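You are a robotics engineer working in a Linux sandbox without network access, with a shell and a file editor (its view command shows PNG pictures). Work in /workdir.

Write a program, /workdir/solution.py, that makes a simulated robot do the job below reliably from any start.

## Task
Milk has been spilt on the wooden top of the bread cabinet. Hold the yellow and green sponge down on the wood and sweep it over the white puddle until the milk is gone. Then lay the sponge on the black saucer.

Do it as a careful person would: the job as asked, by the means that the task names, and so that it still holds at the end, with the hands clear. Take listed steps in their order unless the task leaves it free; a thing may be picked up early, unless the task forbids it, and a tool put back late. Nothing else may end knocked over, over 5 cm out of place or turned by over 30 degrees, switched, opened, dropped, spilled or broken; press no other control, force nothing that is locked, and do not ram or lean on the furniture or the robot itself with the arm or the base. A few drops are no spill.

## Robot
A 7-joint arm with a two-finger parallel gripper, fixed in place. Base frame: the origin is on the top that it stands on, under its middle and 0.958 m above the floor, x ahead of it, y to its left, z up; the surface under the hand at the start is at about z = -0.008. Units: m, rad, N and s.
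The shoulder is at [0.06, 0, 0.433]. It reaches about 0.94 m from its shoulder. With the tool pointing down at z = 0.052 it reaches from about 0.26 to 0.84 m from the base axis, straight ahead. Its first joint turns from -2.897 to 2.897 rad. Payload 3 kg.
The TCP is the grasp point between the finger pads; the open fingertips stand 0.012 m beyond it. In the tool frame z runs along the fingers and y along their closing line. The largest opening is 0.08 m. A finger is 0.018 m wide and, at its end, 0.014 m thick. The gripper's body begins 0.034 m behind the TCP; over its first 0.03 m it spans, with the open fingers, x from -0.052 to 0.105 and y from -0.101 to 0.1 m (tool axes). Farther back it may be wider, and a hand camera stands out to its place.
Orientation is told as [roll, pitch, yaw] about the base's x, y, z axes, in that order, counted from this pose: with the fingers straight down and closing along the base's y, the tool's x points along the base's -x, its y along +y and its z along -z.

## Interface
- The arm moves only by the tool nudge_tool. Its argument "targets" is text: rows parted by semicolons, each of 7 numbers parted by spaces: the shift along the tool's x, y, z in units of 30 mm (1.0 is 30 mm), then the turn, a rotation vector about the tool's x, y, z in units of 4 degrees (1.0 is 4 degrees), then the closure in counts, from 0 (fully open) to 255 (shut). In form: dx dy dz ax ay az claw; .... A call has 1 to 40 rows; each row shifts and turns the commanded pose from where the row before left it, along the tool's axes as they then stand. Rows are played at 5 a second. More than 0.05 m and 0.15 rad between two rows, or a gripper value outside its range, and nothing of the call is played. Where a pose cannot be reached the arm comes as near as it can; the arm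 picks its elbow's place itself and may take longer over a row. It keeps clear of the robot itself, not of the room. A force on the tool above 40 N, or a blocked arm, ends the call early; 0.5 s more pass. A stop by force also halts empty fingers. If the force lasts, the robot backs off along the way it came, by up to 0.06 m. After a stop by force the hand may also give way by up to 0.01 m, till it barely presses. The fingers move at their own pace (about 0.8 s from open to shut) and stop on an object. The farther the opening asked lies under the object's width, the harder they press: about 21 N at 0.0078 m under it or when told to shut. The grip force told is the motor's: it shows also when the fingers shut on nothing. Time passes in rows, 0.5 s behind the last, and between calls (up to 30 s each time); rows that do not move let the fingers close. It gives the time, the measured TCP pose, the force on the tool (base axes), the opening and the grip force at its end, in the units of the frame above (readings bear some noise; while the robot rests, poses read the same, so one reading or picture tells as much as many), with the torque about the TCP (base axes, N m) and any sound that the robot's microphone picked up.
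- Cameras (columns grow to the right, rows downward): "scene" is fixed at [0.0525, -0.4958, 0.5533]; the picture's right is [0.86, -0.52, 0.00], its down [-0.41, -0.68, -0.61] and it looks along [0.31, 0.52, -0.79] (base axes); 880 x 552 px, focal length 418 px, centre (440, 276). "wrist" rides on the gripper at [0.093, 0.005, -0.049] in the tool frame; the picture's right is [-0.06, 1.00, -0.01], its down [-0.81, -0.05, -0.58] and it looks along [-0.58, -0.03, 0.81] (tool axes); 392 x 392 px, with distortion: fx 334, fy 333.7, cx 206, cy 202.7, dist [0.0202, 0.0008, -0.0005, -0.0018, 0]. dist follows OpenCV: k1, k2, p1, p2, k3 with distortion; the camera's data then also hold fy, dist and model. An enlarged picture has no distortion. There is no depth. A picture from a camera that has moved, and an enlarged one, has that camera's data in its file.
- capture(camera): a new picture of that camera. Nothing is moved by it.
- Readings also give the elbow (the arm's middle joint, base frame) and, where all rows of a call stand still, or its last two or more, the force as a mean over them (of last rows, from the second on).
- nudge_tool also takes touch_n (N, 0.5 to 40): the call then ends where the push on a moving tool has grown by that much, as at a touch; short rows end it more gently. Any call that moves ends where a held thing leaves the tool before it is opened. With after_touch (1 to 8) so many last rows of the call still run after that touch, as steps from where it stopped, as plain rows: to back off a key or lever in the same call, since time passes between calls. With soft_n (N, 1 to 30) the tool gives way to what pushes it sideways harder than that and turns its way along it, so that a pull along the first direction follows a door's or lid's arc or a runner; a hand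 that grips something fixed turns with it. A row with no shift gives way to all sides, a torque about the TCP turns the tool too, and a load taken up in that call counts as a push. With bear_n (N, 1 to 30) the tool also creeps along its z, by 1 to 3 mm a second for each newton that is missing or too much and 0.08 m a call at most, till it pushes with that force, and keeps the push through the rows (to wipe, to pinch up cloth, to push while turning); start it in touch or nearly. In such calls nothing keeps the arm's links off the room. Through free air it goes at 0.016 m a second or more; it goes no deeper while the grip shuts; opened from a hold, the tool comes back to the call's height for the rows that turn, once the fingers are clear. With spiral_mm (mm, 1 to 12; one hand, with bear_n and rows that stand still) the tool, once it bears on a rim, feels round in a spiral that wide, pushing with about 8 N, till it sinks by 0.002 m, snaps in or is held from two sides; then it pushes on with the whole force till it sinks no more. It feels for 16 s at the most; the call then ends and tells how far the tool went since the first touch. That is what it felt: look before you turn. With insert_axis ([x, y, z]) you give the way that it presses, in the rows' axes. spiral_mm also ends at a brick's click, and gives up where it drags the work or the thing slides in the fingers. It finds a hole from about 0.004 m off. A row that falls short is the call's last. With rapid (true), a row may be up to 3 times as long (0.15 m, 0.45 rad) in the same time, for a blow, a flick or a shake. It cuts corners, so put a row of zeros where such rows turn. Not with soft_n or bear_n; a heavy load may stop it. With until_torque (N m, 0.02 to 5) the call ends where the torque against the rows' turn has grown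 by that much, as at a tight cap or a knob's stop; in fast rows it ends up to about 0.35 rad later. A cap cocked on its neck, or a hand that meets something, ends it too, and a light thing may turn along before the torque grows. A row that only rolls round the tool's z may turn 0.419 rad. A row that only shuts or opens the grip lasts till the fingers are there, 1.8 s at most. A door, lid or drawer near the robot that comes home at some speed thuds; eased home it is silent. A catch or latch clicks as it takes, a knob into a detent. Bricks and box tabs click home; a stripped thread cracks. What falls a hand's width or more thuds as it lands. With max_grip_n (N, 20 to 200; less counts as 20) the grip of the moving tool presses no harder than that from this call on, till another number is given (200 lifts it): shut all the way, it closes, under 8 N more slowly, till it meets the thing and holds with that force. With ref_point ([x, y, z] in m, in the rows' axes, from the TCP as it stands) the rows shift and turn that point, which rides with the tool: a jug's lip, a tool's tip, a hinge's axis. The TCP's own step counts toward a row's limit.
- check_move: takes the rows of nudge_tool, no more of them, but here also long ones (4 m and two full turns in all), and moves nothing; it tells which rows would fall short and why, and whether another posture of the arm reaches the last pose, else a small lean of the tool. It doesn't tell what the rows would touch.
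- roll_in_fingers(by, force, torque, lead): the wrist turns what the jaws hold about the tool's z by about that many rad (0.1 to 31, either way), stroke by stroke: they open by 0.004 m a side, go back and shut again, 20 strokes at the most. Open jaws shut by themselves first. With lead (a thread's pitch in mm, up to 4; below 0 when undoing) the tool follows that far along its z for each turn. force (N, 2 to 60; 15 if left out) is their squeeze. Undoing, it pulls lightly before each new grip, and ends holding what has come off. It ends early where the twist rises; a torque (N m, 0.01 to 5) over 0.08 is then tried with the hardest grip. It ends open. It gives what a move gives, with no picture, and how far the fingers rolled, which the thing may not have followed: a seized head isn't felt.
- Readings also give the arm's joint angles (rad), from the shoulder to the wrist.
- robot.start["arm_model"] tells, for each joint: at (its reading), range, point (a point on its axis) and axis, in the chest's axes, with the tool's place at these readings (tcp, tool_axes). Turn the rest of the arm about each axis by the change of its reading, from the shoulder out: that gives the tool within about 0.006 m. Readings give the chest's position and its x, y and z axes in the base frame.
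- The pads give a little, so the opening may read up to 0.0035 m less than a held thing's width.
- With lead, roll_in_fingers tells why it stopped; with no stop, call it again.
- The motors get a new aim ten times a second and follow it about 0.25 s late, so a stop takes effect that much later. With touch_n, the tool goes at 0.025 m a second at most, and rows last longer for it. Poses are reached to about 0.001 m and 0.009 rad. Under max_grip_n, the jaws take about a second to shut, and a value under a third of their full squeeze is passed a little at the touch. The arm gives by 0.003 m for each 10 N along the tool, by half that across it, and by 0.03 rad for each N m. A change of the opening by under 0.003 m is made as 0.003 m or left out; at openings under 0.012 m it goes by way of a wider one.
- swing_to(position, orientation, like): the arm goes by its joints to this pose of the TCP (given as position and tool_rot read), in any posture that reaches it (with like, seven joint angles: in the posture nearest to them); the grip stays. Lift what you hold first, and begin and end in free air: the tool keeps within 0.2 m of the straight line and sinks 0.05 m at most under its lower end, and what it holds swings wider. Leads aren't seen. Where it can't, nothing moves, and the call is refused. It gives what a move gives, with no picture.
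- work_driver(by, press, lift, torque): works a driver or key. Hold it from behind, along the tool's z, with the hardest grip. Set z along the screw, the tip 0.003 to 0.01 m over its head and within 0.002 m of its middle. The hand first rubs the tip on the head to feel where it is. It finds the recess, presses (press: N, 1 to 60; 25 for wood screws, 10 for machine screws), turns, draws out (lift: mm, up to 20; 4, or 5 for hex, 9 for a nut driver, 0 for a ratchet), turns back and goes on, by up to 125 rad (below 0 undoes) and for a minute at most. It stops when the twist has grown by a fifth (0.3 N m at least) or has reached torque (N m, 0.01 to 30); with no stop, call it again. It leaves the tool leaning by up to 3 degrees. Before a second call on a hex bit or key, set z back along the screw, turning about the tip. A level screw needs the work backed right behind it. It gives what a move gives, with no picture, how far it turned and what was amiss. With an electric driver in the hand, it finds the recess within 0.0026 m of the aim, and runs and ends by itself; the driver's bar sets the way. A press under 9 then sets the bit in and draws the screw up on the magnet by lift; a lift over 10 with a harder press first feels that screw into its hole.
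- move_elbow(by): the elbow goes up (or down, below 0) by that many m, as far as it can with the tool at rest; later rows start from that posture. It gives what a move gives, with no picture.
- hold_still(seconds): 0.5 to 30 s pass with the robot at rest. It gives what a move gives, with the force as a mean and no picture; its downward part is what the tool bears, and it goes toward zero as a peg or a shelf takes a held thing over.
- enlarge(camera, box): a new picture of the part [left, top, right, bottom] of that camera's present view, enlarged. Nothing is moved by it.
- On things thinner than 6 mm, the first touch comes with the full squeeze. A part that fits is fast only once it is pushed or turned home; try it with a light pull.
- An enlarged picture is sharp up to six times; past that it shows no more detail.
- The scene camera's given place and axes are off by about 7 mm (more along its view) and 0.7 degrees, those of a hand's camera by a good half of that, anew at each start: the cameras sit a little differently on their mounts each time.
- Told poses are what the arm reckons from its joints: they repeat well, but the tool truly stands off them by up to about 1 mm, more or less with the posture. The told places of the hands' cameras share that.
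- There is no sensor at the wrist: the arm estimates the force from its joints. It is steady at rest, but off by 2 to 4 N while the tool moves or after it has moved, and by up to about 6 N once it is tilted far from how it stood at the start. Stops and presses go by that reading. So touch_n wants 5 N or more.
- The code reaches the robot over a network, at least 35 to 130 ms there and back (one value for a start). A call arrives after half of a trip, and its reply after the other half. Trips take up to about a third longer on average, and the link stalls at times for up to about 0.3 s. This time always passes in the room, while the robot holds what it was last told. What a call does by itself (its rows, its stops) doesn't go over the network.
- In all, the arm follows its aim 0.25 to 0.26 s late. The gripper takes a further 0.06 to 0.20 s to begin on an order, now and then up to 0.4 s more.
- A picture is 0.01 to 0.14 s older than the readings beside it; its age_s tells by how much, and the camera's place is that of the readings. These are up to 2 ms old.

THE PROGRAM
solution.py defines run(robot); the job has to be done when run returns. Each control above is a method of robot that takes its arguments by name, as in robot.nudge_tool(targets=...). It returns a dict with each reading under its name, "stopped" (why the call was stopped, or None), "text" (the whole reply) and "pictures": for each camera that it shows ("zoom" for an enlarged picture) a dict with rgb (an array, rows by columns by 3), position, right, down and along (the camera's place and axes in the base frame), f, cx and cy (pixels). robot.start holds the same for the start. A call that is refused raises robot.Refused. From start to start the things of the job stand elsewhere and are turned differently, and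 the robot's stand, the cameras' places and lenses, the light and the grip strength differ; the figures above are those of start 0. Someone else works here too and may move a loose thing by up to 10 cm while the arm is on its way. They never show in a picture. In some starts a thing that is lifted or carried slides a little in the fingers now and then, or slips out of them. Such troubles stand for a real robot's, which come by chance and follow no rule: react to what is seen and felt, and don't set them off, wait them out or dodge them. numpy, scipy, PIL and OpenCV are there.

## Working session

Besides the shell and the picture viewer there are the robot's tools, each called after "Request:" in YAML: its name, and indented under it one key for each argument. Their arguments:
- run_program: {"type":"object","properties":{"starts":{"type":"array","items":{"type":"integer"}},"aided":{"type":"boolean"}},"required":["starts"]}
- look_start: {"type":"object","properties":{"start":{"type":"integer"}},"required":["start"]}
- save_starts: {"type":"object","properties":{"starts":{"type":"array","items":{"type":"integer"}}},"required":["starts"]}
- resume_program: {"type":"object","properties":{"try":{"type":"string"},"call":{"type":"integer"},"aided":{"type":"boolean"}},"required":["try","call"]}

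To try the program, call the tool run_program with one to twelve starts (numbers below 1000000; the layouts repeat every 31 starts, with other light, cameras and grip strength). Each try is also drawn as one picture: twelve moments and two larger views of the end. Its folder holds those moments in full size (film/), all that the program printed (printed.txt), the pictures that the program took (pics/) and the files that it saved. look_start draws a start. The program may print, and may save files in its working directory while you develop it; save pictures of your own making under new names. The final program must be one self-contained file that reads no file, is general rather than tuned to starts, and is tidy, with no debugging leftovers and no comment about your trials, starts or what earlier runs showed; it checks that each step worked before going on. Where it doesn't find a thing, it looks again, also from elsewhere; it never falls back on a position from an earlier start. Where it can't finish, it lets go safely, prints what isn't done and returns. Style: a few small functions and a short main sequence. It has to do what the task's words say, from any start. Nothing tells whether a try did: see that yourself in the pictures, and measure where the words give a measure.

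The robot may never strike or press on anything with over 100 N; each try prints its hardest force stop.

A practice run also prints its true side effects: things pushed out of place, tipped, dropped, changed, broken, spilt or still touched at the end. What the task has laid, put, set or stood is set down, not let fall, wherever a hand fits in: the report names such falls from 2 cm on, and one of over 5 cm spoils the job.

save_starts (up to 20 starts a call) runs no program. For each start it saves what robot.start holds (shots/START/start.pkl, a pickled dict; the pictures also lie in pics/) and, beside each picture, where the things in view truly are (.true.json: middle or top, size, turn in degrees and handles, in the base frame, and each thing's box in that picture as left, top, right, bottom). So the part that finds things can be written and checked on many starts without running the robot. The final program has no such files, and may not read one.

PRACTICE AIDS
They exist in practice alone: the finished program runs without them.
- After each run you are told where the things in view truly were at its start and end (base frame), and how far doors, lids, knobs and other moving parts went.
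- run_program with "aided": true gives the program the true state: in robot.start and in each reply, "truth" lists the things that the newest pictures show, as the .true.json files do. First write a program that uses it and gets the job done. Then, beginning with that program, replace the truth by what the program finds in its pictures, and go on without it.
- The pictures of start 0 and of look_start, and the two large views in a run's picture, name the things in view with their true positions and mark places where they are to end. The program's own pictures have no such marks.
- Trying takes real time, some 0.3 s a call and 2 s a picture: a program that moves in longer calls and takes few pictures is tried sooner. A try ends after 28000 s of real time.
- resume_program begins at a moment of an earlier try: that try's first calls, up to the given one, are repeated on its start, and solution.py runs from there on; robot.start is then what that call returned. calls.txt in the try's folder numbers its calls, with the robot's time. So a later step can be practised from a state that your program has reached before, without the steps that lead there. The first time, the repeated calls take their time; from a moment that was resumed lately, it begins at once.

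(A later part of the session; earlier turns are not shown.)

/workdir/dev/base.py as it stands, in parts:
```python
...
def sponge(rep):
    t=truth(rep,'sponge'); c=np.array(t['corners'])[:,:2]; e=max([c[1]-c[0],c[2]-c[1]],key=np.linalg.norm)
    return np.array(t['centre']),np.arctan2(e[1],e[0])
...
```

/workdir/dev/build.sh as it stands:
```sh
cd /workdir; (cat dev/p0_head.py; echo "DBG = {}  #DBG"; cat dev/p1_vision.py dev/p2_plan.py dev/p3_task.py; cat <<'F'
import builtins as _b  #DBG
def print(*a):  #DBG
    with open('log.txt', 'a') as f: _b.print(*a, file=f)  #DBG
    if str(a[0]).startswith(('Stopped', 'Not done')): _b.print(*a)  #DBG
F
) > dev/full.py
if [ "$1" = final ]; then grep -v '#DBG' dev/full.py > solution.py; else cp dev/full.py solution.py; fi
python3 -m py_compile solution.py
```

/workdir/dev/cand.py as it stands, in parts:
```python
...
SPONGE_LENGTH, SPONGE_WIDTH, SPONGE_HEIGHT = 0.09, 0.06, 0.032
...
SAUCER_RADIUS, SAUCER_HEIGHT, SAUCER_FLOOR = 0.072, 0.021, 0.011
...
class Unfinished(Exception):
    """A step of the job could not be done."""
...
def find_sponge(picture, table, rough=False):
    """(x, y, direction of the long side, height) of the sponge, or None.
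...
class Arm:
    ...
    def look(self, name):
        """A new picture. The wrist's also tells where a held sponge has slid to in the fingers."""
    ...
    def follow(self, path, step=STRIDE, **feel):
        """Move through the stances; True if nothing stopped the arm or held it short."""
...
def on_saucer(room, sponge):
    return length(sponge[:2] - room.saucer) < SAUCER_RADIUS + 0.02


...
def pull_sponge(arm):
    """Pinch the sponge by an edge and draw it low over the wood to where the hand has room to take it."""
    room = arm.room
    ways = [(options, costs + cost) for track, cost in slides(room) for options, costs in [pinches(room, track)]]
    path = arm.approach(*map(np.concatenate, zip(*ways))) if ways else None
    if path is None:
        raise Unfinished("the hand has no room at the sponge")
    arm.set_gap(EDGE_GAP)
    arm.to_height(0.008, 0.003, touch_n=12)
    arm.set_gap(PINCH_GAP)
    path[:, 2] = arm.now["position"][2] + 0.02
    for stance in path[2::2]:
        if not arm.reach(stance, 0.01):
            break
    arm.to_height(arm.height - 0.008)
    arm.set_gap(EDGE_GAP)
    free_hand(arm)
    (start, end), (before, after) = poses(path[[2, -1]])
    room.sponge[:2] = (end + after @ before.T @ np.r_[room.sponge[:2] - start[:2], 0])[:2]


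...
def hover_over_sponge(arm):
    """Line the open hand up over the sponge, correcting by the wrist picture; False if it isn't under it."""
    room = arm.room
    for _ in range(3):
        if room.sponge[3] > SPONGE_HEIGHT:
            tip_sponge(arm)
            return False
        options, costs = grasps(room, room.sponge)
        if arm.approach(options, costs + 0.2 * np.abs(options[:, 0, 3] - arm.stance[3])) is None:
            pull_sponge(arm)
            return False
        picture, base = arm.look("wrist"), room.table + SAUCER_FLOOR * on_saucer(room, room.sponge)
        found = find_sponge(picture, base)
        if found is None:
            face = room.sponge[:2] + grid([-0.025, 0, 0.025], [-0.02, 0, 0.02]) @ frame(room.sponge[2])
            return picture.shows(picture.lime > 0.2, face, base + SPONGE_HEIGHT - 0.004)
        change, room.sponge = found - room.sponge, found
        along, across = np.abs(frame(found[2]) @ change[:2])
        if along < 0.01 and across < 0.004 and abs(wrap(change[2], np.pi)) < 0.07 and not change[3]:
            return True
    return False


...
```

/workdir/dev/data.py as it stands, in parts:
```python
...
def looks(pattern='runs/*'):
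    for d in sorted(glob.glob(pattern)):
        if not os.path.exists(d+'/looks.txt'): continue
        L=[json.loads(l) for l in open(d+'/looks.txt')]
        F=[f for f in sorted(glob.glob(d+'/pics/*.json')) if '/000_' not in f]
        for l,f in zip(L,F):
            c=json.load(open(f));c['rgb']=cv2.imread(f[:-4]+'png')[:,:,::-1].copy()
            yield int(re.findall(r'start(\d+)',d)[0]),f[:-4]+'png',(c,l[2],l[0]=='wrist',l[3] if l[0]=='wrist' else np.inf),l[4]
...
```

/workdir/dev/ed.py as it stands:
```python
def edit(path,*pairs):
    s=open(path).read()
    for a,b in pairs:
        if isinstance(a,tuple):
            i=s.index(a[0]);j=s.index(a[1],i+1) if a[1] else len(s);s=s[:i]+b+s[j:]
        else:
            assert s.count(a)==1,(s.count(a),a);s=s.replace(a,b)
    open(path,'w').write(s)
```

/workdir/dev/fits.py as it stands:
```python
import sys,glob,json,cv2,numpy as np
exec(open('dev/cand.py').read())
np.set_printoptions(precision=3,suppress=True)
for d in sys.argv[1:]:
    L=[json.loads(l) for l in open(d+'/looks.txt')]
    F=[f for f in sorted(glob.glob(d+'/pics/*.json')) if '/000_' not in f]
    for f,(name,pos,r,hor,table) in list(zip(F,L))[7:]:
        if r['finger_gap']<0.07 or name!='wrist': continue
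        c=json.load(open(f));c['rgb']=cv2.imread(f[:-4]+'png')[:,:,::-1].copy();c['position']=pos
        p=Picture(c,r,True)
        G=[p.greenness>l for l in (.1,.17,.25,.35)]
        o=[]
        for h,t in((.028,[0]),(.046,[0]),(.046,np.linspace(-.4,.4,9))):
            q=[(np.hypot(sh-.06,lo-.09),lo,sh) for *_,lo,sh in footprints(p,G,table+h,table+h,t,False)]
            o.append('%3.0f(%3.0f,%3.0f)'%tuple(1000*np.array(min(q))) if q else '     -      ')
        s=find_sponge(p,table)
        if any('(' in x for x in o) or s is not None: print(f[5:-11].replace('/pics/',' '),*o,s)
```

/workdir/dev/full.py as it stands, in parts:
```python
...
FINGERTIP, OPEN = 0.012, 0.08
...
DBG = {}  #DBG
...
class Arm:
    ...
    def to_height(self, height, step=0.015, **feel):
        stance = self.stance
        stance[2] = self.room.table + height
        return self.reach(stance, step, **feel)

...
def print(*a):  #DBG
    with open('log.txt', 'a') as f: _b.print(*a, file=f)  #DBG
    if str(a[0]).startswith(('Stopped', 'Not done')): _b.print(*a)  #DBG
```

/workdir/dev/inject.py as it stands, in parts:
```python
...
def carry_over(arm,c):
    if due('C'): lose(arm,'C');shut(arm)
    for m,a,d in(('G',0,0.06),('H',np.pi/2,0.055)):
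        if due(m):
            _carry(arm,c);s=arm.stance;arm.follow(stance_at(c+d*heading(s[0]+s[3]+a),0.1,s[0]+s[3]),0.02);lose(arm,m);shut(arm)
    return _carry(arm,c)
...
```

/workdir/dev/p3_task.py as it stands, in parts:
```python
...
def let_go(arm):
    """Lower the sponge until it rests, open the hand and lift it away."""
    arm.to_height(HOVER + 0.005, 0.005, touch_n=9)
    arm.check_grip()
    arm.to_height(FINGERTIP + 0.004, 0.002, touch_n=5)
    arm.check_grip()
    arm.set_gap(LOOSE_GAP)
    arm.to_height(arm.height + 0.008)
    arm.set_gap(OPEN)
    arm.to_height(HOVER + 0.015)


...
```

```bash
cd /workdir && python3 - <<'E'
import sys; sys.path.insert(0,'dev')
from ed import edit
edit('dev/p3_task.py',
('''        picture, base = arm.look("wrist"), room.table + SAUCER_FLOOR * on_saucer(room, room.sponge)
        found = find_sponge(picture, base)
''','''        picture, raised = arm.look("wrist"), SAUCER_FLOOR * on_saucer(room, room.sponge)
        found = None if raised else find_sponge(picture, room.table)  # a raised one is too near to be seen whole
'''),
('''face, base + SPONGE_HEIGHT - 0.004)''','''face, room.table + raised + SPONGE_HEIGHT - 0.004)'''),
('''    if path is None:
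        raise Unfinished("the hand has no room at the sponge")
    print('topple', room.sponge)  #DBG
    arm.follow(path[1:], 0.005, touch_n=10)
    room.sponge[:2] += 0.045 * way
''','''    if path is not None:
        print('topple', room.sponge)  #DBG
        arm.follow(path[1:], 0.005, touch_n=10)
        room.sponge[:2] += 0.045 * way
'''))
edit('dev/inject.py',("(('G',0,0.06),('H',np.pi/2,0.055))","(('G',0,0.06),('H',np.pi/2,0.055),('I',np.pi,0.07),('J',-2.3,0.08))"))
E
sh dev/build.sh final; cp solution.py dev/cand.py; ls -d runs/*/looks.txt | cut -c6-8 | uniq -c | tr '\n' ' '; time python3 dev/cmp_sponge.py $(dirname runs/04[789]_*/looks.txt runs/05[012]_*/looks.txt); python3 dev/inject.py 18:G 22:H 3:I 6:J 9:G 10:I 13:J 20:H
```

```text
     12 011      12 014       8 015       8 016      10 017      12 018      12 024      12 031      12 033      12 034      12 040       4 041      12 042      12 043      12 047      12 048      12 049      12 050      12 051      12 052       8 053       6 056 050_start226829/pics/087_wrist 0 [0.305, 0.137, 0.464, 0.06] [0.307, 0.138, 0.493, 0.032]
050_start226829/pics/087_wrist 1 [0.305, 0.137, 0.464, 0.06] [0.307, 0.138, 0.493, 0.032]
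050_start489433/pics/024_scene 1 [0.309, 0.105, 0.368, 0.06] [0.306, 0.086, 0.475, 0.032]
050_start515252/pics/114_wrist 0 [0.36, 0.168, 0.509, 0.06] [0.358, 0.168, 0.483, 0.032]
050_start515252/pics/114_wrist 1 [0.36, 0.168, 0.509, 0.06] [0.358, 0.168, 0.483, 0.032]
050_start616693/pics/075_wrist 0 [0.336, 0.208, 2.903, 0.06] [0.337, 0.208, 2.947, 0.032]
050_start616693/pics/075_wrist 1 [0.336, 0.208, 2.903, 0.06] [0.337, 0.208, 2.947, 0.032]
051_start120395/pics/076_wrist 0 [0.47, 0.285, 0.264, 0.06] [0.469, 0.284, 0.267, 0.032]
051_start120395/pics/076_wrist 1 [0.47, 0.285, 0.264, 0.06] [0.469, 0.284, 0.267, 0.032]
532 pictures
real	1m10.949s
user	2m15.644s
sys	0m0.963s
```

Request:
run_program:
  starts: [18,22,3,6,9,10,13,20]

```text
start 18: the program ran to its end; ended at 146 s after 94 calls; force stops 0; side effects: none; picture: runs/057_start18/film.png
truly, at the start (base frame, m): sponge middle [0.206, 0.223, 0.01]; saucer middle [0.392, 0.332, 0.004], turned -93.0 degrees
truly, at the end (base frame, m): sponge middle [0.394, 0.335, 0.02]; saucer middle [0.392, 0.332, 0.004], turned -93.0 degrees
truly, parts that move: order pad drawer slides from 0 (shut) to 340 (open) mm: 0 at the start, 0 to 0 on the way, 0 at the end

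start 22: the program ran to its end; ended at 253 s after 171 calls; force stops 0; side effects: none; picture: runs/057_start22/film.png
truly, at the start (base frame, m): sponge middle [0.231, 0.366, 0.009]; saucer middle [0.472, 0.283, 0.004], turned 77.0 degrees
truly, at the end (base frame, m): sponge middle [0.486, 0.269, 0.02]; saucer middle [0.486, 0.266, 0.004], turned 57.0 degrees; bread roll middle [0.825, 0.248, 0.02]; roll basket middle [0.873, 0.284, 0.028], turned 37.0 degrees
truly, parts that move: utensil drawer slides from 0 (shut) to 340 (open) mm: 47.5 at the start, 47.5 to 47.5 on the way, 47.5 at the end; order pad drawer slides from 0 (shut) to 340 (open) mm: 0 at the start, 0 to 0 on the way, 0 at the end

start 3: the program ran to its end; ended at 218 s after 149 calls; force stops 0; side effects: none; picture: runs/057_start3/film.png
truly, at the start (base frame, m): sponge middle [0.261, 0.113, 0.012]; saucer middle [0.213, 0.273, 0.006], turned 150.0 degrees
truly, at the end (base frame, m): sponge middle [0.212, 0.292, 0.023]; saucer middle [0.209, 0.287, 0.006], turned 152.0 degrees
truly, parts that move: utensil drawer slides from 0 (shut) to 340 (open) mm: 27.3 at the start, 27.3 to 27.3 on the way, 27.3 at the end; order pad drawer slides from 0 (shut) to 340 (open) mm: 0 at the start, 0 to 0 on the way, 0 at the end

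start 6: the program ran to its end; ended at 137 s after 91 calls; force stops 1, the hardest at 40 N; side effects: none; picture: runs/057_start6/film.png
truly, at the start (base frame, m): sponge middle [0.255, -0.147, 0.011]; saucer middle [0.468, -0.13, 0.006], turned -161.0 degrees
truly, at the end (base frame, m): sponge middle [0.466, -0.127, 0.023]; saucer middle [0.466, -0.129, 0.006], turned -164.0 degrees
truly, parts that move: utensil drawer slides from 0 (shut) to 340 (open) mm: 51 at the start, 51 to 51 on the way, 51 at the end

start 9: the program ran to its end; ended at 130 s after 93 calls; force stops 0; side effects: none; picture: runs/057_start9/film.png
truly, at the start (base frame, m): sponge middle [0.224, -0.213, 0.016]; saucer middle [0.637, -0.128, 0.01], turned -34.0 degrees
truly, at the end (base frame, m): sponge middle [0.619, -0.129, 0.029]; saucer middle [0.631, -0.127, 0.01], turned -35.0 degrees
truly, parts that move: utensil drawer slides from 0 (shut) to 340 (open) mm: 49.9 at the start, 49.9 to 49.9 on the way, 49.9 at the end

start 10: the program ran to its end; ended at 137 s after 87 calls; force stops 1, the hardest at 41 N; side effects: none; picture: runs/057_start10/film.png
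truly, at the start (base frame, m): sponge middle [0.261, -0.133, 0.015]; saucer middle [0.334, 0.21, 0.01], turned -3.0 degrees
truly, at the end (base frame, m): sponge middle [0.329, 0.199, 0.028]; saucer middle [0.341, 0.199, 0.01], turned -1.0 degrees
truly, parts that move: utensil drawer slides from 0 (shut) to 340 (open) mm: 38.7 at the start, 38.7 to 38.7 on the way, 38.7 at the end; order pad drawer slides from 0 (shut) to 340 (open) mm: 0 at the start, 0 to 0 on the way, 0 at the end

start 13: the program ran to its end; ended at 133 s after 88 calls; force stops 0; side effects: none; picture: runs/057_start13/film.png
truly, at the start (base frame, m): sponge middle [0.389, -0.085, 0.01]; saucer middle [0.328, 0.222, 0.005], turned 9.0 degrees
truly, at the end (base frame, m): sponge middle [0.326, 0.211, 0.022]; saucer middle [0.326, 0.217, 0.005], turned 10.0 degrees
truly, parts that move: utensil drawer slides from 0 (shut) to 340 (open) mm: 35.5 at the start, 35.5 to 35.5 on the way, 35.5 at the end; order pad drawer slides from 0 (shut) to 340 (open) mm: 0 at the start, 0 to 0 on the way, 0 at the end

start 20: the program ran to its end; ended at 246 s after 169 calls; force stops 0; side effects: none; picture: runs/057_start20/film.png
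truly, at the start (base frame, m): sponge middle [0.011, -0.2, 0.015]; saucer middle [0.455, 0.076, 0.009], turned -43.0 degrees; bread roll middle [0.748, -0.096, 0.026]
truly, at the end (base frame, m): sponge middle [0.455, 0.058, 0.026]; saucer middle [0.456, 0.056, 0.009], turned -49.0 degrees; bread roll middle [0.748, -0.096, 0.026]; roll basket middle [0.808, -0.101, 0.033], turned -5.0 degrees
truly, parts that move: utensil drawer slides from 0 (shut) to 340 (open) mm: 0 at the start, 0 to 0 on the way, 0 at the end; order pad drawer slides from 0 (shut) to 340 (open) mm: 0 at the start, 0 to 0 on the way, 0 at the end
```

```bash
cd /workdir && sh dev/build.sh final; python3 dev/sum.py 057; for s in 6 10; do echo == $s; sed -n '/^dropped/,/^overhang/p' runs/057_start$s/log.txt | sed 's/ q \[[^]]*\]//' | cut -c1-210; done; for s in 22 3 20; do echo == $s; sed -n '/^dropped/,$p' runs/057_start$s/log.txt | grep -v "route\|straighten\|wall" | sed 's/ q \[[^]]*\]//' | cut -c1-150 | head -32; done
```

```text
3 pu sa(0.79) wall(0.293>0.314,0.012) sp h T10 o6 W(l0. f0.052 c0.068) d0 sa(0.76) SLID REGRIP DROPPED sp! sp NOAP DRAG LEFT sp! sp NOAP DRAG sp h T9 o4 sa(0.91) sa(0.83)
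6 pu sa(0.87) sp h T10 o1 W(l0. f0.052 c0.068) d0 sa(0.89) SLID REGRIP DROPPED sp h h! T9 o29 sa(0.92) sa(0.84)
9 pu sa(0.89) sp h T12 LEFT LEFT o6 W(l0. f0.052 c0.068) d0 sa(0.79) SLID REGRIP DROPPED sp h! T33 o30 sa(0.87) sa(0.86)
10 pu sa(0.88) sp h T12 o0 W(l0. f0.052 c0.068) d0 sa(0.56) SLID REGRIP DROPPED sp h! T12 o15 sa(0.87) sa(0.86)
13 pu sa(0.85) wall(0.464>0.473,0.012) sp h T6 o11 W(l0. f0.052 c0.068) d0 sa(0.88) SLID REGRIP DROPPED sp h! T12 o22 sa(0.88) sa(0.86)
18 pu sa(0.90) sp h T6 o4 W(l0. f0.052 c1.) d0 sa(0.86) SLID REGRIP DROPPED sp h! T33 o4 sa(0.87) sa(0.85)
20 pu sa(0.92) sp h T12 o14 W(l0. f0.052 c0.068) d0 sa(0.91) SLID REGRIP DROPPED sp NOAP DRAG sp NOAP DRAG LEFT LEFT LEFT LEFT sp NOAP DRAG LEFT sp h T11 o5 sa(0.91) sa(0.92)
22 pu sa(0.91) wall(0.460>0.461,0.011) sp h h! T5 o18 W(l0. f0.052 c1.) d0 sa(0.90) SLID REGRIP DROPPED sp NOAP DRAG sp h! sp h NOAP DRAG LEFT sp NOAP DRAG LEFT sp h T12 o4 sa(0.92) sa(0.88)
== 6
dropped [0.4009, -0.1722, 0.1001]
  gap 0.08 0.08 0.0 [2.1, 0.4, -1.7]
   route [-0.468  0.382  0.1    0.206  0.006] [-0.51   0.357  0.112  0.246  0.   ] firm 0.101 0.072 0.072 loose 0.068 True
   straighten t94 [-0.468  0.413  0.     2.702  0.     0.032 -0.206] [-0.48, 0.414, 0.009, 2.702, -0.003, 0.031, -0.206] None
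  t94 1 {} [-0.511  0.356  0.112  0.249  0.003] F [1.7, -2.1, -2.0] g 0.08 0.1  []
   wall [0.74  0.673] 0.47437625826183916 3
locate sponge [ 0.401 -0.172] -> [ 0.374 -0.173  3.109  0.032] 
   route [-0.511  0.356  0.112  0.249  0.003] [-0.512  0.353  0.058  0.479  0.   ] firm 0.072 0.072 0.082 loose 0.068 True
  t96 3 {} [-0.513  0.354  0.058  0.482 -0.002] F [1.0, -1.0, 1.6] g 0.08 0.0  []
hover [ 0.363 -0.175  3.109  0.032]
   route [-0.513  0.354  0.058  0.482 -0.002] [-0.531  0.345  0.058  0.498  0.   ] firm 0.081 0.078 0.078 loose 0.068 True
  t97 1 {} [-0.53   0.345  0.059  0.497 -0.004] F [0.3, 0.2, -1.2] g 0.08 0.0  []
hover None
  t100 7 {'touch_n': 9} [-0.529  0.345  0.032  0.496  0.001] F [1.0, -1.7, 1.4] g 0.08 0.1  []
  t107 61 {'touch_n': 9} [-0.529  0.346  0.008  0.497  0.   ] F [2.3, -1.8, -1.9] g 0.08 0.0 stopped in row 35: the force on the tool changed by as much as was asked; the commanded pose now lies on the row's li
touch 0.0094 [0.15, 0.27, 0.23]
  t108 1 {} [-0.529  0.345  0.018  0.496 -0.002] F [2.0, -0.6, -2.2] g 0.08 0.1  []
  gap 0.034 0.036 7.3 [1.9, -0.5, -2.2]
  t112 3 {} [-0.53   0.345  0.056  0.497 -0.002] F [-0.2, -2.0, -0.4] g 0.036 7.6  []
   held 0.029121029174360658
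overhang 0.029121029174360658 0.0727319582860281
== 10
dropped [0.2807, 0.1582, 0.1002]
  gap 0.08 0.08 0.1 [0.4, 0.8, 0.7]
   route [ 0.622  0.272  0.1    0.163 -0.   ] [ 0.623  0.283  0.118 -0.189  0.186] firm 0.002 0.002 0.033 loose 0.068 True
   straighten t92 [ 0.622  0.359  0.     3.007  0.    -0.224 -0.163] [0.621, 0.358, 0.0, 3.007, -0.002, -0.223, -0.162] None
  t94 4 {} [ 0.624  0.282  0.118 -0.195  0.183] F [0.0, -1.0, -1.8] g 0.08 0.1  []
   wall [0.632 0.775] 0.4986457489778372 3
locate sponge [0.281 0.158] -> [0.273 0.14  0.573 0.032] 
   route [ 0.624  0.282  0.118 -0.195  0.183] [ 0.581  0.249  0.06  -0.008  0.06 ] firm 0.032 0.017 0.017 loose 0.068 True
  t95 2 {} [ 0.581  0.25   0.06  -0.003  0.063] F [0.5, -0.4, 0.0] g 0.08 0.1  []
hover None
  t97 7 {'touch_n': 9} [ 0.58   0.249  0.034 -0.004  0.065] F [0.9, -0.8, -0.3] g 0.08 0.1  []
  t104 62 {'touch_n': 9} [ 0.582  0.251  0.012 -0.004  0.061] F [-0.7, -2.3, 2.5] g 0.08 0.2 stopped in row 32: the force on the tool changed by as much as was asked; the commanded pose now lies on the row's li
touch 0.0118 [0.54, 0.1, 0.15]
  t105 1 {} [ 0.583  0.25   0.022 -0.007  0.063] F [0.4, -2.1, -1.1] g 0.08 0.1  []
  gap 0.034 0.036 7.0 [0.4, -2.2, -1.1]
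  t109 3 {} [ 0.582  0.251  0.061 -0.005  0.063] F [0.2, -1.4, -1.5] g 0.036 7.6  []
   held 0.015078514505411957
overhang 0.015078514505411957 0.015316738589054054
== 22
dropped [0.4693, 0.3391, 0.1001]
  gap 0.08 0.08 0.1 [-1.3, -0.1, 0.7]
  t93 1 {} [ 0.675  0.512  0.126 -0.719 -0.001] F [-2.5, -0.3, -0.5] g 0.08 0.1  []
locate sponge [0.469 0.339] -> [0.457 0.373 0.196 0.032] 
   no approach 54 0
  t96 8 {} [ 0.732  0.513  0.096  0.106 -0.   ] F [-2.6, -2.7, 0.1] g 0.08 0.1  []
  t100 9 {} [ 0.794  0.514  0.063  0.974 -0.001] F [-2.4, -0.1, 0.8] g 0.08 0.1  []
drag [0.793 0.513 0.038 0.974 0.   ] [0.709 0.515 0.038 2.257 0.   ]
  gap 0.046 0.0459 0.0 [-3.9, 0.0, 1.9]
  t106 21 {'touch_n': 12} [ 0.794  0.515  0.033  0.974 -0.019] F [-3.6, 0.6, 8.0] g 0.0459 0.0 stopped in row 15: the force on the tool changed by as 
  gap 0.013 0.0139 4.0 [-0.7, 1.4, 8.4]
  t110 3 {} [0.793 0.511 0.049 0.97  0.004] F [-2.6, -0.3, -0.3] g 0.0139 3.4  []
  t115 21 {} [0.751 0.507 0.053 1.617 0.003] F [-1.9, 0.0, 1.2] g 0.0139 2.8  []
  t120 21 {} [ 0.709  0.515  0.054  2.258 -0.002] F [-1.7, -1.9, 2.6] g 0.0139 4.0  []
  t121 1 {} [ 0.708  0.514  0.045  2.258 -0.002] F [-1.1, -0.4, 2.0] g 0.0136 1.7  []
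  gap 0.046 0.0456 0.0 [-2.1, -1.7, 4.0]
  t125 2 {} [ 0.709  0.515  0.067  2.257 -0.001] F [-1.8, -1.3, 1.2] g 0.0456 0.0  []
  gap 0.08 0.0794 0.0 [-1.9, -1.6, 1.1]
  t132 11 {} [0.729 0.551 0.121 1.122 0.002] F [-2.6, -1.7, 0.1] g 0.0794 0.1  []
locate sponge [0.457 0.373] -> [0.451 0.389 1.255 0.032] 
  t136 6 {} [0.777 0.547 0.053 0.478 0.002] F [-1.3, -1.6, 1.1] g 0.0794 0.0  []
hover None
  t137 3 {} [ 0.766  0.544  0.128  0.55  -0.006] F [0.2, -0.8, -0.7] g 0.0794 0.1  []
locate sponge [0.451 0.389] -> [0.458 0.387 1.404 0.032] 
  t139 3 {} [0.764 0.55  0.053 0.644 0.001] F [-1.8, -1.8, 0.9] g 0.0794 0.0  []
hover [0.454 0.384 3.024 0.032]
   no approach 0 0
  t141 2 {} [0.722 0.575 0.064 0.728 0.001] F [-2.4, -1.6, 1.5] g 0.0794 0.1  []
drag [0.721 0.575 0.038 0.733 0.   ] [ 0.71   0.532  0.038 -0.457  0.   ]
  gap 0.046 0.0456 0.2 [-2.5, -2.3, 1.2]
  t147 21 {'touch_n': 12} [ 0.72   0.576  0.031  0.73  -0.002] F [-3.3, -2.2, 8.5] g 0.0456 0.3 stopped in row 15: the force on the tool changed by as
  gap 0.013 0.0136 3.2 [-4.6, -1.2, 7.4]
== 3
dropped [0.1944, 0.2001, 0.1001]
  gap 0.08 0.0785 0.0 [7.4, -4.7, -0.6]
  t97 4 {} [0.841 0.252 0.106 0.314 0.239] F [-1.0, -1.6, 1.2] g 0.0796 0.0  []
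locate sponge [0.194 0.2  ] -> None 
  t101 7 {} [0.855 0.265 0.103 1.021 0.239] F [-1.0, -1.5, -0.2] g 0.0796 0.1  []
  t104 7 {} [0.87  0.278 0.101 1.755 0.237] F [-0.3, -1.7, 0.5] g 0.0796 0.0  []
locate sponge [0.194 0.187] -> [0.197 0.19  1.258 0.032] 
   no approach 54 0
  t109 8 {} [0.83  0.264 0.091 0.984 0.393] F [0.2, -1.2, -0.1] g 0.0796 0.0  []
  t111 8 {} [0.855 0.242 0.068 0.154 0.597] F [0.3, -0.4, 0.0] g 0.0796 0.1  []
drag [0.855 0.242 0.043 0.153 0.6  ] [0.754 0.268 0.043 1.454 0.6  ]
  gap 0.046 0.0454 0.2 [0.4, -0.1, 0.4]
  t118 21 {'touch_n': 12} [0.851 0.242 0.029 0.168 0.6  ] F [-0.2, -1.3, 7.9] g 0.0457 1.2 stopped in row 17: the force on the tool changed by as much
  gap 0.013 0.0137 5.1 [-1.2, -0.3, 10.1]
  t122 3 {} [0.854 0.242 0.048 0.156 0.604] F [1.2, -1.3, 1.3] g 0.0137 3.8  []
  t126 21 {} [0.793 0.258 0.048 0.814 0.598] F [-0.9, -3.1, 0.4] g 0.0133 2.5  []
  t129 20 {} [0.774 0.263 0.049 1.137 0.596] F [-0.8, -0.9, -1.8] g 0.013 0.7 stopped in row 11: the held thing left the tool; the commanded pose is n
  t130 1 {} [0.774 0.263 0.041 1.134 0.597] F [-0.2, -1.8, 2.1] g 0.013 0.8  []
  gap 0.046 0.0461 0.0 [-0.4, -1.5, 0.1]
  t134 3 {} [0.775 0.263 0.074 1.139 0.595] F [0.1, 0.2, -1.4] g 0.0461 0.1  []
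  gap 0.08 0.0799 0.1 [0.1, 0.1, -1.4]
  t138 4 {} [0.629 0.271 0.101 1.216 0.155] F [-1.3, -1.2, -1.4] g 0.0799 0.1  []
locate sponge [0.241 0.168] -> None 
  t142 8 {} [0.719 0.27  0.102 1.971 0.163] F [-0.4, -1.6, 0.4] g 0.0799 0.0  []
  t145 8 {} [0.816 0.27  0.102 2.752 0.168] F [-0.1, -1.5, 0.9] g 0.0799 0.0  []
locate sponge [0.217 0.17 ] -> [0.217 0.181 1.832 0.032] 
   no approach 54 0
  t148 3 {} [0.973 0.263 0.068 2.43  0.199] F [1.7, -1.0, 0.2] g 0.0799 0.1  []
drag [0.975 0.263 0.043 2.428 0.2  ] [0.812 0.266 0.043 2.89  0.2  ]
  gap 0.046 0.0461 0.1 [1.7, -0.9, 0.1]
  t155 21 {'touch_n': 12} [0.977 0.263 0.03  2.428 0.202] F [-1.1, -1.8, 6.2] g 0.0461 0.6 stopped in row 16: the force on the tool changed by as much
  gap 0.013 0.0137 7.1 [-0.9, -2.5, 6.1]
== 20
dropped [0.4399, 0.1317, 0.1003]
  gap 0.08 0.0801 0.0 [0.0, 0.0, 1.2]
  t105 1 {} [ 0.319  0.378  0.123 -0.064  0.   ] F [1.5, 0.8, -0.4] g 0.0801 0.1  []
locate sponge [0.44  0.132] -> [0.416 0.153 0.45  0.032] 
   no approach 54 0
  t108 8 {} [0.359 0.364 0.098 0.755 0.001] F [0.9, 2.6, 2.0] g 0.0801 0.0  []
  t111 9 {} [0.402 0.35  0.069 1.628 0.002] F [0.3, 0.0, 0.5] g 0.0801 0.1  []
drag [0.402 0.35  0.045 1.619 0.   ] [0.343 0.358 0.045 2.278 0.   ]
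  gap 0.046 0.0458 0.1 [0.5, -0.1, 0.2]
  t118 21 {'touch_n': 12} [ 0.399  0.352  0.035  1.622 -0.014] F [-0.4, -0.9, 7.6] g 0.0458 0.1 stopped in row 16: the force on the tool changed by as
  gap 0.013 0.0129 4.4 [1.4, -1.0, 6.6]
  t122 3 {} [0.405 0.349 0.056 1.615 0.004] F [0.1, 1.9, 0.2] g 0.0123 2.8  []
  t124 11 {} [0.372 0.352 0.058 1.952 0.004] F [0.2, 3.0, -0.6] g 0.0123 2.8  []
  t127 11 {} [ 0.341  0.357  0.058  2.284 -0.001] F [1.0, 1.3, 0.6] g 0.0126 2.7  []
  t128 1 {} [0.341 0.358 0.05  2.284 0.   ] F [-0.1, 1.2, 0.6] g 0.0123 1.7  []
  gap 0.046 0.0462 0.0 [0.3, 0.6, 0.7]
  t132 2 {} [ 0.341  0.358  0.074  2.284 -0.001] F [-0.1, 0.4, -1.3] g 0.0462 0.0  []
  gap 0.08 0.0801 0.1 [0.0, -0.1, -1.3]
  t138 7 {} [ 0.369  0.378  0.119  1.582 -0.007] F [1.4, 1.4, -1.7] g 0.0801 0.1  []
locate sponge [0.416 0.153] -> [0.419 0.17  0.912 0.032] 
   no approach 0 0
  t142 9 {} [ 0.367  0.339  0.082  0.747 -0.027] F [-0.1, 0.7, -0.2] g 0.0801 0.1  []
  t146 9 {} [ 0.334  0.364  0.097 -0.123 -0.075] F [-0.5, 1.9, -0.7] g 0.0801 0.1  []
  t150 9 {} [ 0.393  0.364  0.07  -1.053 -0.005] F [0.8, 0.6, -0.8] g 0.0801 0.1  []
drag [ 0.394  0.364  0.045 -1.052  0.   ] [ 0.346  0.392  0.045 -0.104  0.   ]
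  gap 0.046 0.0458 0.0 [0.9, 0.4, -0.7]
  t156 21 {'touch_n': 12} [ 0.396  0.365  0.033 -1.054 -0.015] F [1.0, 1.6, 7.1] g 0.0458 0.0 stopped in row 16: the force on the tool changed by as m
  gap 0.013 0.0147 11.9 [1.7, 4.1, 7.0]
  t161 3 {} [ 0.393  0.363  0.05  -1.055  0.009] F [1.6, 1.8, 1.1] g 0.0147 5.1 stopped in row 3: the held thing left the tool; the commanded pose is 
  t162 1 {} [ 0.392  0.364  0.051 -1.052  0.006] F [0.8, 2.5, 0.4] g 0.0143 4.4 stopped in row 1: the held thing left the tool; the commanded pose is 
  t163 1 {} [ 0.394  0.365  0.046 -1.054  0.002] F [0.2, -0.1, 0.9] g 0.0143 5.4 stopped in row 1: the held thing left the tool; the commanded pose is
  t164 1 {} [ 0.393  0.364  0.044 -1.053  0.007] F [0.0, -0.3, 2.5] g 0.0143 5.1 stopped in row 1: the held thing left the tool; the commanded pose is
```

```bash
cd /workdir && for s in 6 10; do echo == $s; grep -n "stopped" runs/057_start$s/log.txt | sed 's/ q \[[^]]*\]//' | cut -c1-230; grep -v "capture\|check_move" runs/057_start$s/calls.txt | grep -v "nudge_tool$\|swing_to$\|hold_still$"; grep -B8 -A3 "^slid" runs/057_start$s/log.txt | cut -c1-200;  grep "straighten" runs/057_start$s/log.txt | grep -v "None$"; done; sed -i 's/\[7:\]/[3:]/' dev/fits.py; python3 dev/fits.py runs/057_start22 runs/057_start6; grep "hover\|locate sp" runs/057_start22/log.txt
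```

```text
== 6
23:  t31 62 {'touch_n': 9} [-0.669  0.245  0.01   1.582  0.051] F [1.8, -1.2, -0.9] g 0.08 0.0 stopped in row 34: the force on the tool changed by as much as was asked; the commanded pose now lies on the row's line, as far along a
35:  t46 16 {'touch_n': 5} [-0.87   0.448  0.023  0.001 -0.002] F [0.9, -1.5, 2.2] g 0.0362 8.1 stopped in row 8: the force on the tool changed by as much as was asked; the commanded pose now lies on the row's line, as far along a
75:  t107 61 {'touch_n': 9} [-0.529  0.346  0.008  0.497  0.   ] F [2.3, -1.8, -1.9] g 0.08 0.0 stopped in row 35: the force on the tool changed by as much as was asked; the commanded pose now lies on the row's line, as far along 
92:  t127 25 {'touch_n': 5} [-0.346  0.404  0.017  0.617 -0.001] F [0.6, -1.0, 4.1] g 0.036 7.0 stopped in row 25: the force on the tool changed by as much as was asked; the commanded pose now lies on the row's line, as far along 
   route [-0.791  0.476  0.204 -0.056 -0.002] [-0.33   0.446  0.244  0.025  0.018] firm 0.131 0.108 0.108 loose 1.000 True
  t79 9 {} [-0.329  0.447  0.245  0.021  0.019] F [1.2, -0.8, -0.9] g 0.036 7.4 q [-0.5  0.1  0.2  2.6 -0.   0.5 -0. ]  []
   held 0.0014714369467802788
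   wall [0.74  0.673] 0.47437625826183916 3
locate saucer [ 0.464 -0.128] -> [ 0.468 -0.128] [ 0.887  0.468 -0.128  0.894  0.996  1.   ]
   route [-0.329  0.447  0.245  0.021  0.019] [-0.304  0.426  0.128  0.042  0.   ] firm 0.107 0.107 0.110 loose 0.068 True
  t81 5 {} [-0.303  0.427  0.129  0.04  -0.005] F [-1.3, -0.7, -1.8] g 0.036 7.7 q [-0.5  0.4  0.1  2.6 -0.2  0.2  0.1]  []
  t83 5 {} [-0.468  0.382  0.1    0.206  0.006] F [2.0, 0.3, -1.9] g 0.036 7.9 q [-0.6  0.4  0.   2.7 -0.3  0.   0. ]  []
slid
  gap 0.034 0.0338 0.0 [2.1, 0.2, -1.8]
  gap 0.034 0.0338 0.0 [2.2, 0.3, -1.9]
regrip
== 10
23:  t32 62 {'touch_n': 9} [-0.583  0.241  0.012  0.423  0.059] F [1.2, 0.0, 2.0] g 0.0795 0.0 stopped in row 32: the force on the tool changed by as much as was asked; the commanded pose now lies on the row's line, as far along a
35:  t45 17 {'touch_n': 5} [-0.631  0.503  0.023  0.107 -0.002] F [1.5, -1.8, 1.6] g 0.0365 8.6 stopped in row 9: the force on the tool changed by as much as was asked; the commanded pose now lies on the row's line, as far along a
71:  t104 62 {'touch_n': 9} [ 0.582  0.251  0.012 -0.004  0.061] F [-0.7, -2.3, 2.5] g 0.08 0.2 stopped in row 32: the force on the tool changed by as much as was asked; the commanded pose now lies on the row's line, as far along 
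88:  t123 25 {'touch_n': 5} [ 0.649  0.329  0.02   0.136 -0.002] F [0.2, -0.5, 2.1] g 0.036 6.7 stopped in row 25: the force on the tool changed by as much as was asked; the commanded pose now lies on the row's line, as far along 
   route [-0.528  0.541  0.199  0.184  0.01 ] [0.643 0.378 0.225 0.088 0.   ] firm 0.121 0.017 0.030 loose 1.000 True
  t78 23 {} [ 0.644  0.377  0.222  0.087 -0.003] F [1.3, -0.7, -0.2] g 0.0365 7.7 q [ 0.2 -0.1  0.5  2.8  0.   0.4 -0.1]  []
   held 8.590397324349103e-05
   wall [0.632 0.775] 0.4986457489778372 3
locate saucer [0.33 0.21] -> [0.33  0.208] [0.555 0.33  0.208 0.87  0.798 1.   ]
   route [ 0.644  0.377  0.222  0.087 -0.003] [0.656 0.341 0.13  0.129 0.   ] firm 0.031 0.031 0.050 loose 0.068 True
  t80 4 {} [ 0.657  0.342  0.13   0.126 -0.004] F [1.3, -1.1, 0.1] g 0.0365 8.2 q [ 0.4  0.3  0.1  2.8 -0.5  0.1  0.3]  []
  t81 4 {} [ 0.622  0.271  0.101  0.163 -0.002] F [1.0, 0.7, 0.5] g 0.0365 7.8 q [ 0.9  0.4 -0.4  3.  -0.6 -0.2  0.3]  []
slid
  gap 0.034 0.034 0.1 [0.4, 0.8, 0.8]
  gap 0.034 0.034 0.1 [0.4, 0.8, 0.8]
regrip
057_start22 022   2( 91, 62)  10( 81, 55)  10( 81, 55) [0.232 0.361 1.047 0.032]
057_start22 026  14( 76, 60)  35( 58, 46)  32( 61, 46) [0.224 0.353 1.059 0.032]
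057_start22 029  28( 62, 59)  45( 47, 45)  45( 47, 45) None
057_start22 076  30(120, 56)  19(105, 49)  12(100, 54) [0.457 0.373 0.196 0.032]
057_start22 105  11( 93, 71)   7( 84, 63)   9( 95, 67) [0.451 0.389 1.255 0.032]
057_start22 109  50( 83, 11)  58( 63,  8)  61( 62,  6) None
057_start22 113  16( 85, 75)  15( 76, 67)   5( 94, 62) [0.458 0.387 1.404 0.032]
057_start22 116   2( 92, 61)  24( 70, 47)  18( 76, 71) [0.454 0.384 3.024 0.032]
057_start22 142   6( 95, 64)   5( 86, 58)   5( 86, 58) [0.448 0.384 0.193 0.032]
057_start22 169   6( 94, 64)   5( 85, 58)   5( 85, 58) [0.45  0.387 1.307 0.032]
057_start22 172   7( 87, 66)  26( 66, 50)  26( 66, 50) [0.449 0.382 1.306 0.032]
057_start22 200  18(105, 68)   4( 94, 61)   4( 90, 64) [0.483 0.264 1.024 0.032]
057_start6 017   3( 92, 62)   7( 84, 57)   7( 84, 57) [ 0.255 -0.146  0.914  0.032]
057_start6 022   4( 93, 62)  21( 73, 49)  21( 73, 49) [ 0.253 -0.15   0.912  0.032]
057_start6 073  37(125, 71)  18(108, 61)   1( 91, 60) [ 0.374 -0.173  3.109  0.032]
057_start6 077      -            -        12( 79, 55) [ 0.363 -0.175  3.109  0.032]
057_start6 080  93( 14,  6)  97( 11,  4)  91( 19,  3) None
057_start6 110  18(105, 69)   4( 93, 61)   8( 98, 61) [ 0.462 -0.13   0.315  0.032]
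locate sponge [0.232 0.329] -> [0.232 0.361 1.047 0.032] 
hover [0.224 0.353 1.059 0.032]
hover None
locate sponge [0.469 0.339] -> [0.457 0.373 0.196 0.032] 
locate sponge [0.457 0.373] -> [0.451 0.389 1.255 0.032] 
hover None
locate sponge [0.451 0.389] -> [0.458 0.387 1.404 0.032] 
hover [0.454 0.384 3.024 0.032]
locate sponge [0.454 0.384] -> [0.448 0.384 0.193 0.032] 
locate sponge [0.448 0.384] -> [0.45  0.387 1.307 0.032] 
hover [0.449 0.382 1.306 0.032]
```

```bash
cd /workdir && for s in 6 10; do echo == $s; sed -n '/^over /,$p' runs/057_start$s/log.txt | sed 's/ q \[[^]]*\]//' | cut -c1-150 | head -8; done; python3 - <<'E'
import glob,json,re
H=[]
for d in sorted(glob.glob('runs/04[789]_*')+glob.glob('runs/05[012367]_*')):
    try: L=open(d+'/log.txt').read().split('\n'); table=json.loads(open(d+'/looks.txt').readlines()[-1])[-1]
    except OSError: continue
    for i,l in enumerate(L):
        if l.startswith('  gap 0.067'):
            st=[float(x) for x in re.search(r'\} \[([^]]*)\]',L[i-1]).group(1).split()] if '}' in L[i-1] else None
            F=eval(l[l.index('['):])
            if st: H.append((round(st[2]-table,3),round(st[4],2),F[2],d[5:]))
for h in sorted(H)[:16]: print(h)
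print(len(H),[h[0] for h in sorted(H)][16:])
E
```

```text
== 6
over [ 0.468 -0.13 ] 0.8840360309383611
  t121 13 {'touch_n': 9} [-0.347  0.404  0.062  0.616  0.001] F [2.0, -1.2, 0.4] g 0.036 7.6  []
  t127 25 {'touch_n': 5} [-0.346  0.404  0.017  0.617 -0.001] F [0.6, -1.0, 4.1] g 0.036 7.0 stopped in row 25: the force on the tool changed by as mu
  gap 0.067 0.0587 3.1 [1.1, -0.3, 6.5]
  t130 1 {} [-0.346  0.403  0.027  0.617  0.004] F [0.8, -1.0, -1.8] g 0.0668 0.2  []
  gap 0.08 0.0795 0.0 [2.1, -0.8, -0.1]
  t134 3 {} [-0.345  0.403  0.07   0.616  0.004] F [0.6, -0.8, -1.7] g 0.0798 0.1  []
   route [-0.345  0.403  0.07   0.616  0.004] [-0.407  0.393  0.138  0.736  0.   ] firm 0.103 0.098 0.098 loose 0.068 True
== 10
over [0.332 0.21 ] 0.8619617291367256
  t118 13 {'touch_n': 9} [ 0.647  0.328  0.066  0.138 -0.   ] F [0.1, -0.2, 0.2] g 0.036 7.0  []
  t123 25 {'touch_n': 5} [ 0.649  0.329  0.02   0.136 -0.002] F [0.2, -0.5, 2.1] g 0.036 6.7 stopped in row 25: the force on the tool changed by as mu
  gap 0.067 0.063 0.0 [0.0, -1.2, 1.5]
  t131 1 {} [0.65  0.328 0.027 0.135 0.002] F [-0.5, -1.2, -1.8] g 0.063 0.0  []
  gap 0.08 0.0742 0.9 [-1.6, 0.5, 3.7]
  t135 4 {} [0.651 0.328 0.074 0.136 0.005] F [0.7, -1.0, -2.0] g 0.08 0.1  []
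   route [0.651 0.328 0.074 0.136 0.005] [0.636 0.321 0.153 0.257 0.   ] firm 0.064 0.024 0.024 loose 0.068 True
(0.02, -0.0, 1.5, '057_start10')
(0.021, 0.0, 0.8, '053_start22')
(0.021, -0.0, 6.5, '057_start6')
(0.021, -0.0, 6.7, '057_start13')
(0.025, -0.0, 5.4, '057_start9')
(0.027, 0.0, 0.9, '057_start18')
(0.028, 0.0, 0.3, '050_start515252')
(0.029, 0.0, -1.3, '050_start372442')
(0.029, -0.0, -0.4, '053_start10')
(0.029, -0.0, -0.2, '052_start216129')
(0.029, 0.0, 0.3, '047_start700036')
(0.029, -0.0, 0.9, '052_start275678')
(0.03, -0.01, 0.1, '050_start489433')
(0.03, -0.01, 0.6, '057_start3')
(0.03, -0.01, 1.0, '052_start822150')
(0.03, -0.0, -2.1, '053_start6')
67 [0.03, 0.03, 0.03, 0.03, 0.03, 0.03, 0.031, 0.031, 0.031, 0.031, 0.031, 0.031, 0.031, 0.031, 0.031, 0.031, 0.031, 0.031, 0.031, 0.031, 0.032, 0.032, 0.032, 0.032, 0.032, 0.032, 0.032, 0.032, 0.032, 0.032, 0.032, 0.032, 0.032, 0.032, 0.032, 0.032, 0.032, 0.033, 0.033, 0.033, 0.033, 0.033, 0.034, 0.034, 0.034, 0.034, 0.034, 0.035, 0.035, 0.039, 0.05]
```

```bash
cd /workdir && python3 - <<'E'
import sys; sys.path.insert(0,'dev')
from ed import edit
edit('dev/p3_task.py',
('''    arm.to_height(FINGERTIP + 0.004, 0.002, touch_n=5)
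''','''    arm.to_height(SAUCER_FLOOR + FINGERTIP + 0.003, 0.002, touch_n=5)
'''))
E
python3 dev/inject.py 6:J 9:G 10:I 13:J 18:D 22:B
```

```text
(no output)
```

Request:
run_program:
  starts: [6,9,10,13,18,22]

```text
start 6: the program ran to its end; ended at 134 s after 88 calls; force stops 0; side effects: none; picture: runs/058_start6/film.png
truly, at the start (base frame, m): sponge middle [0.255, -0.147, 0.011]; saucer middle [0.468, -0.13, 0.006], turned -161.0 degrees
truly, at the end (base frame, m): sponge middle [0.474, -0.129, 0.023]; saucer middle [0.468, -0.13, 0.006], turned -162.0 degrees
truly, parts that move: utensil drawer slides from 0 (shut) to 340 (open) mm: 51 at the start, 51 to 51 on the way, 51 at the end

start 9: the program ran to its end; ended at 232 s after 181 calls; force stops 0; side effects: sponge was dropped, not set down; picture: runs/058_start9/film.png
truly, at the start (base frame, m): sponge middle [0.224, -0.213, 0.016]; saucer middle [0.637, -0.128, 0.01], turned -34.0 degrees
truly, at the end (base frame, m): sponge middle [0.868, -0.191, 0.016]; saucer middle [0.643, -0.129, 0.01], turned -34.0 degrees
truly, parts that move: utensil drawer slides from 0 (shut) to 340 (open) mm: 49.9 at the start, 49.9 to 49.9 on the way, 49.9 at the end
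Stopped: the sponge was not found.
Not done: laying the sponge on the saucer.

start 10: the program ran to its end; ended at 134 s after 87 calls; force stops 0; side effects: none; picture: runs/058_start10/film.png
truly, at the start (base frame, m): sponge middle [0.261, -0.133, 0.015]; saucer middle [0.334, 0.21, 0.01], turned -3.0 degrees
truly, at the end (base frame, m): sponge middle [0.335, 0.209, 0.026]; saucer middle [0.334, 0.21, 0.01], turned -3.0 degrees
truly, parts that move: utensil drawer slides from 0 (shut) to 340 (open) mm: 38.7 at the start, 38.7 to 38.7 on the way, 38.7 at the end; order pad drawer slides from 0 (shut) to 340 (open) mm: 0 at the start, 0 to 0 on the way, 0 at the end

start 13: the program ran to its end; ended at 130 s after 88 calls; force stops 0; side effects: none; picture: runs/058_start13/film.png
truly, at the start (base frame, m): sponge middle [0.389, -0.085, 0.01]; saucer middle [0.328, 0.222, 0.005], turned 9.0 degrees
truly, at the end (base frame, m): sponge middle [0.325, 0.218, 0.022]; saucer middle [0.328, 0.222, 0.005], turned 10.0 degrees
truly, parts that move: utensil drawer slides from 0 (shut) to 340 (open) mm: 35.5 at the start, 35.5 to 35.5 on the way, 35.5 at the end; order pad drawer slides from 0 (shut) to 340 (open) mm: 0 at the start, 0 to 0 on the way, 0 at the end

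start 18: the program ran to its end; ended at 152 s after 101 calls; force stops 0; side effects: none; picture: runs/058_start18/film.png
truly, at the start (base frame, m): sponge middle [0.206, 0.223, 0.01]; saucer middle [0.392, 0.332, 0.004], turned -93.0 degrees
truly, at the end (base frame, m): sponge middle [0.389, 0.334, 0.021]; saucer middle [0.392, 0.332, 0.004], turned -93.0 degrees
truly, parts that move: order pad drawer slides from 0 (shut) to 340 (open) mm: 0 at the start, 0 to 0 on the way, 0 at the end

start 22: the program ran to its end; ended at 128 s after 83 calls; force stops 0; side effects: none; picture: runs/058_start22/film.png
truly, at the start (base frame, m): sponge middle [0.231, 0.366, 0.009]; saucer middle [0.472, 0.283, 0.004], turned 77.0 degrees
truly, at the end (base frame, m): sponge middle [0.472, 0.284, 0.02]; saucer middle [0.472, 0.283, 0.004], turned 77.0 degrees; bread roll middle [0.825, 0.248, 0.02]
truly, parts that move: utensil drawer slides from 0 (shut) to 340 (open) mm: 47.5 at the start, 47.5 to 47.5 on the way, 47.5 at the end; order pad drawer slides from 0 (shut) to 340 (open) mm: 0 at the start, 0 to 0 on the way, 0 at the end
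```

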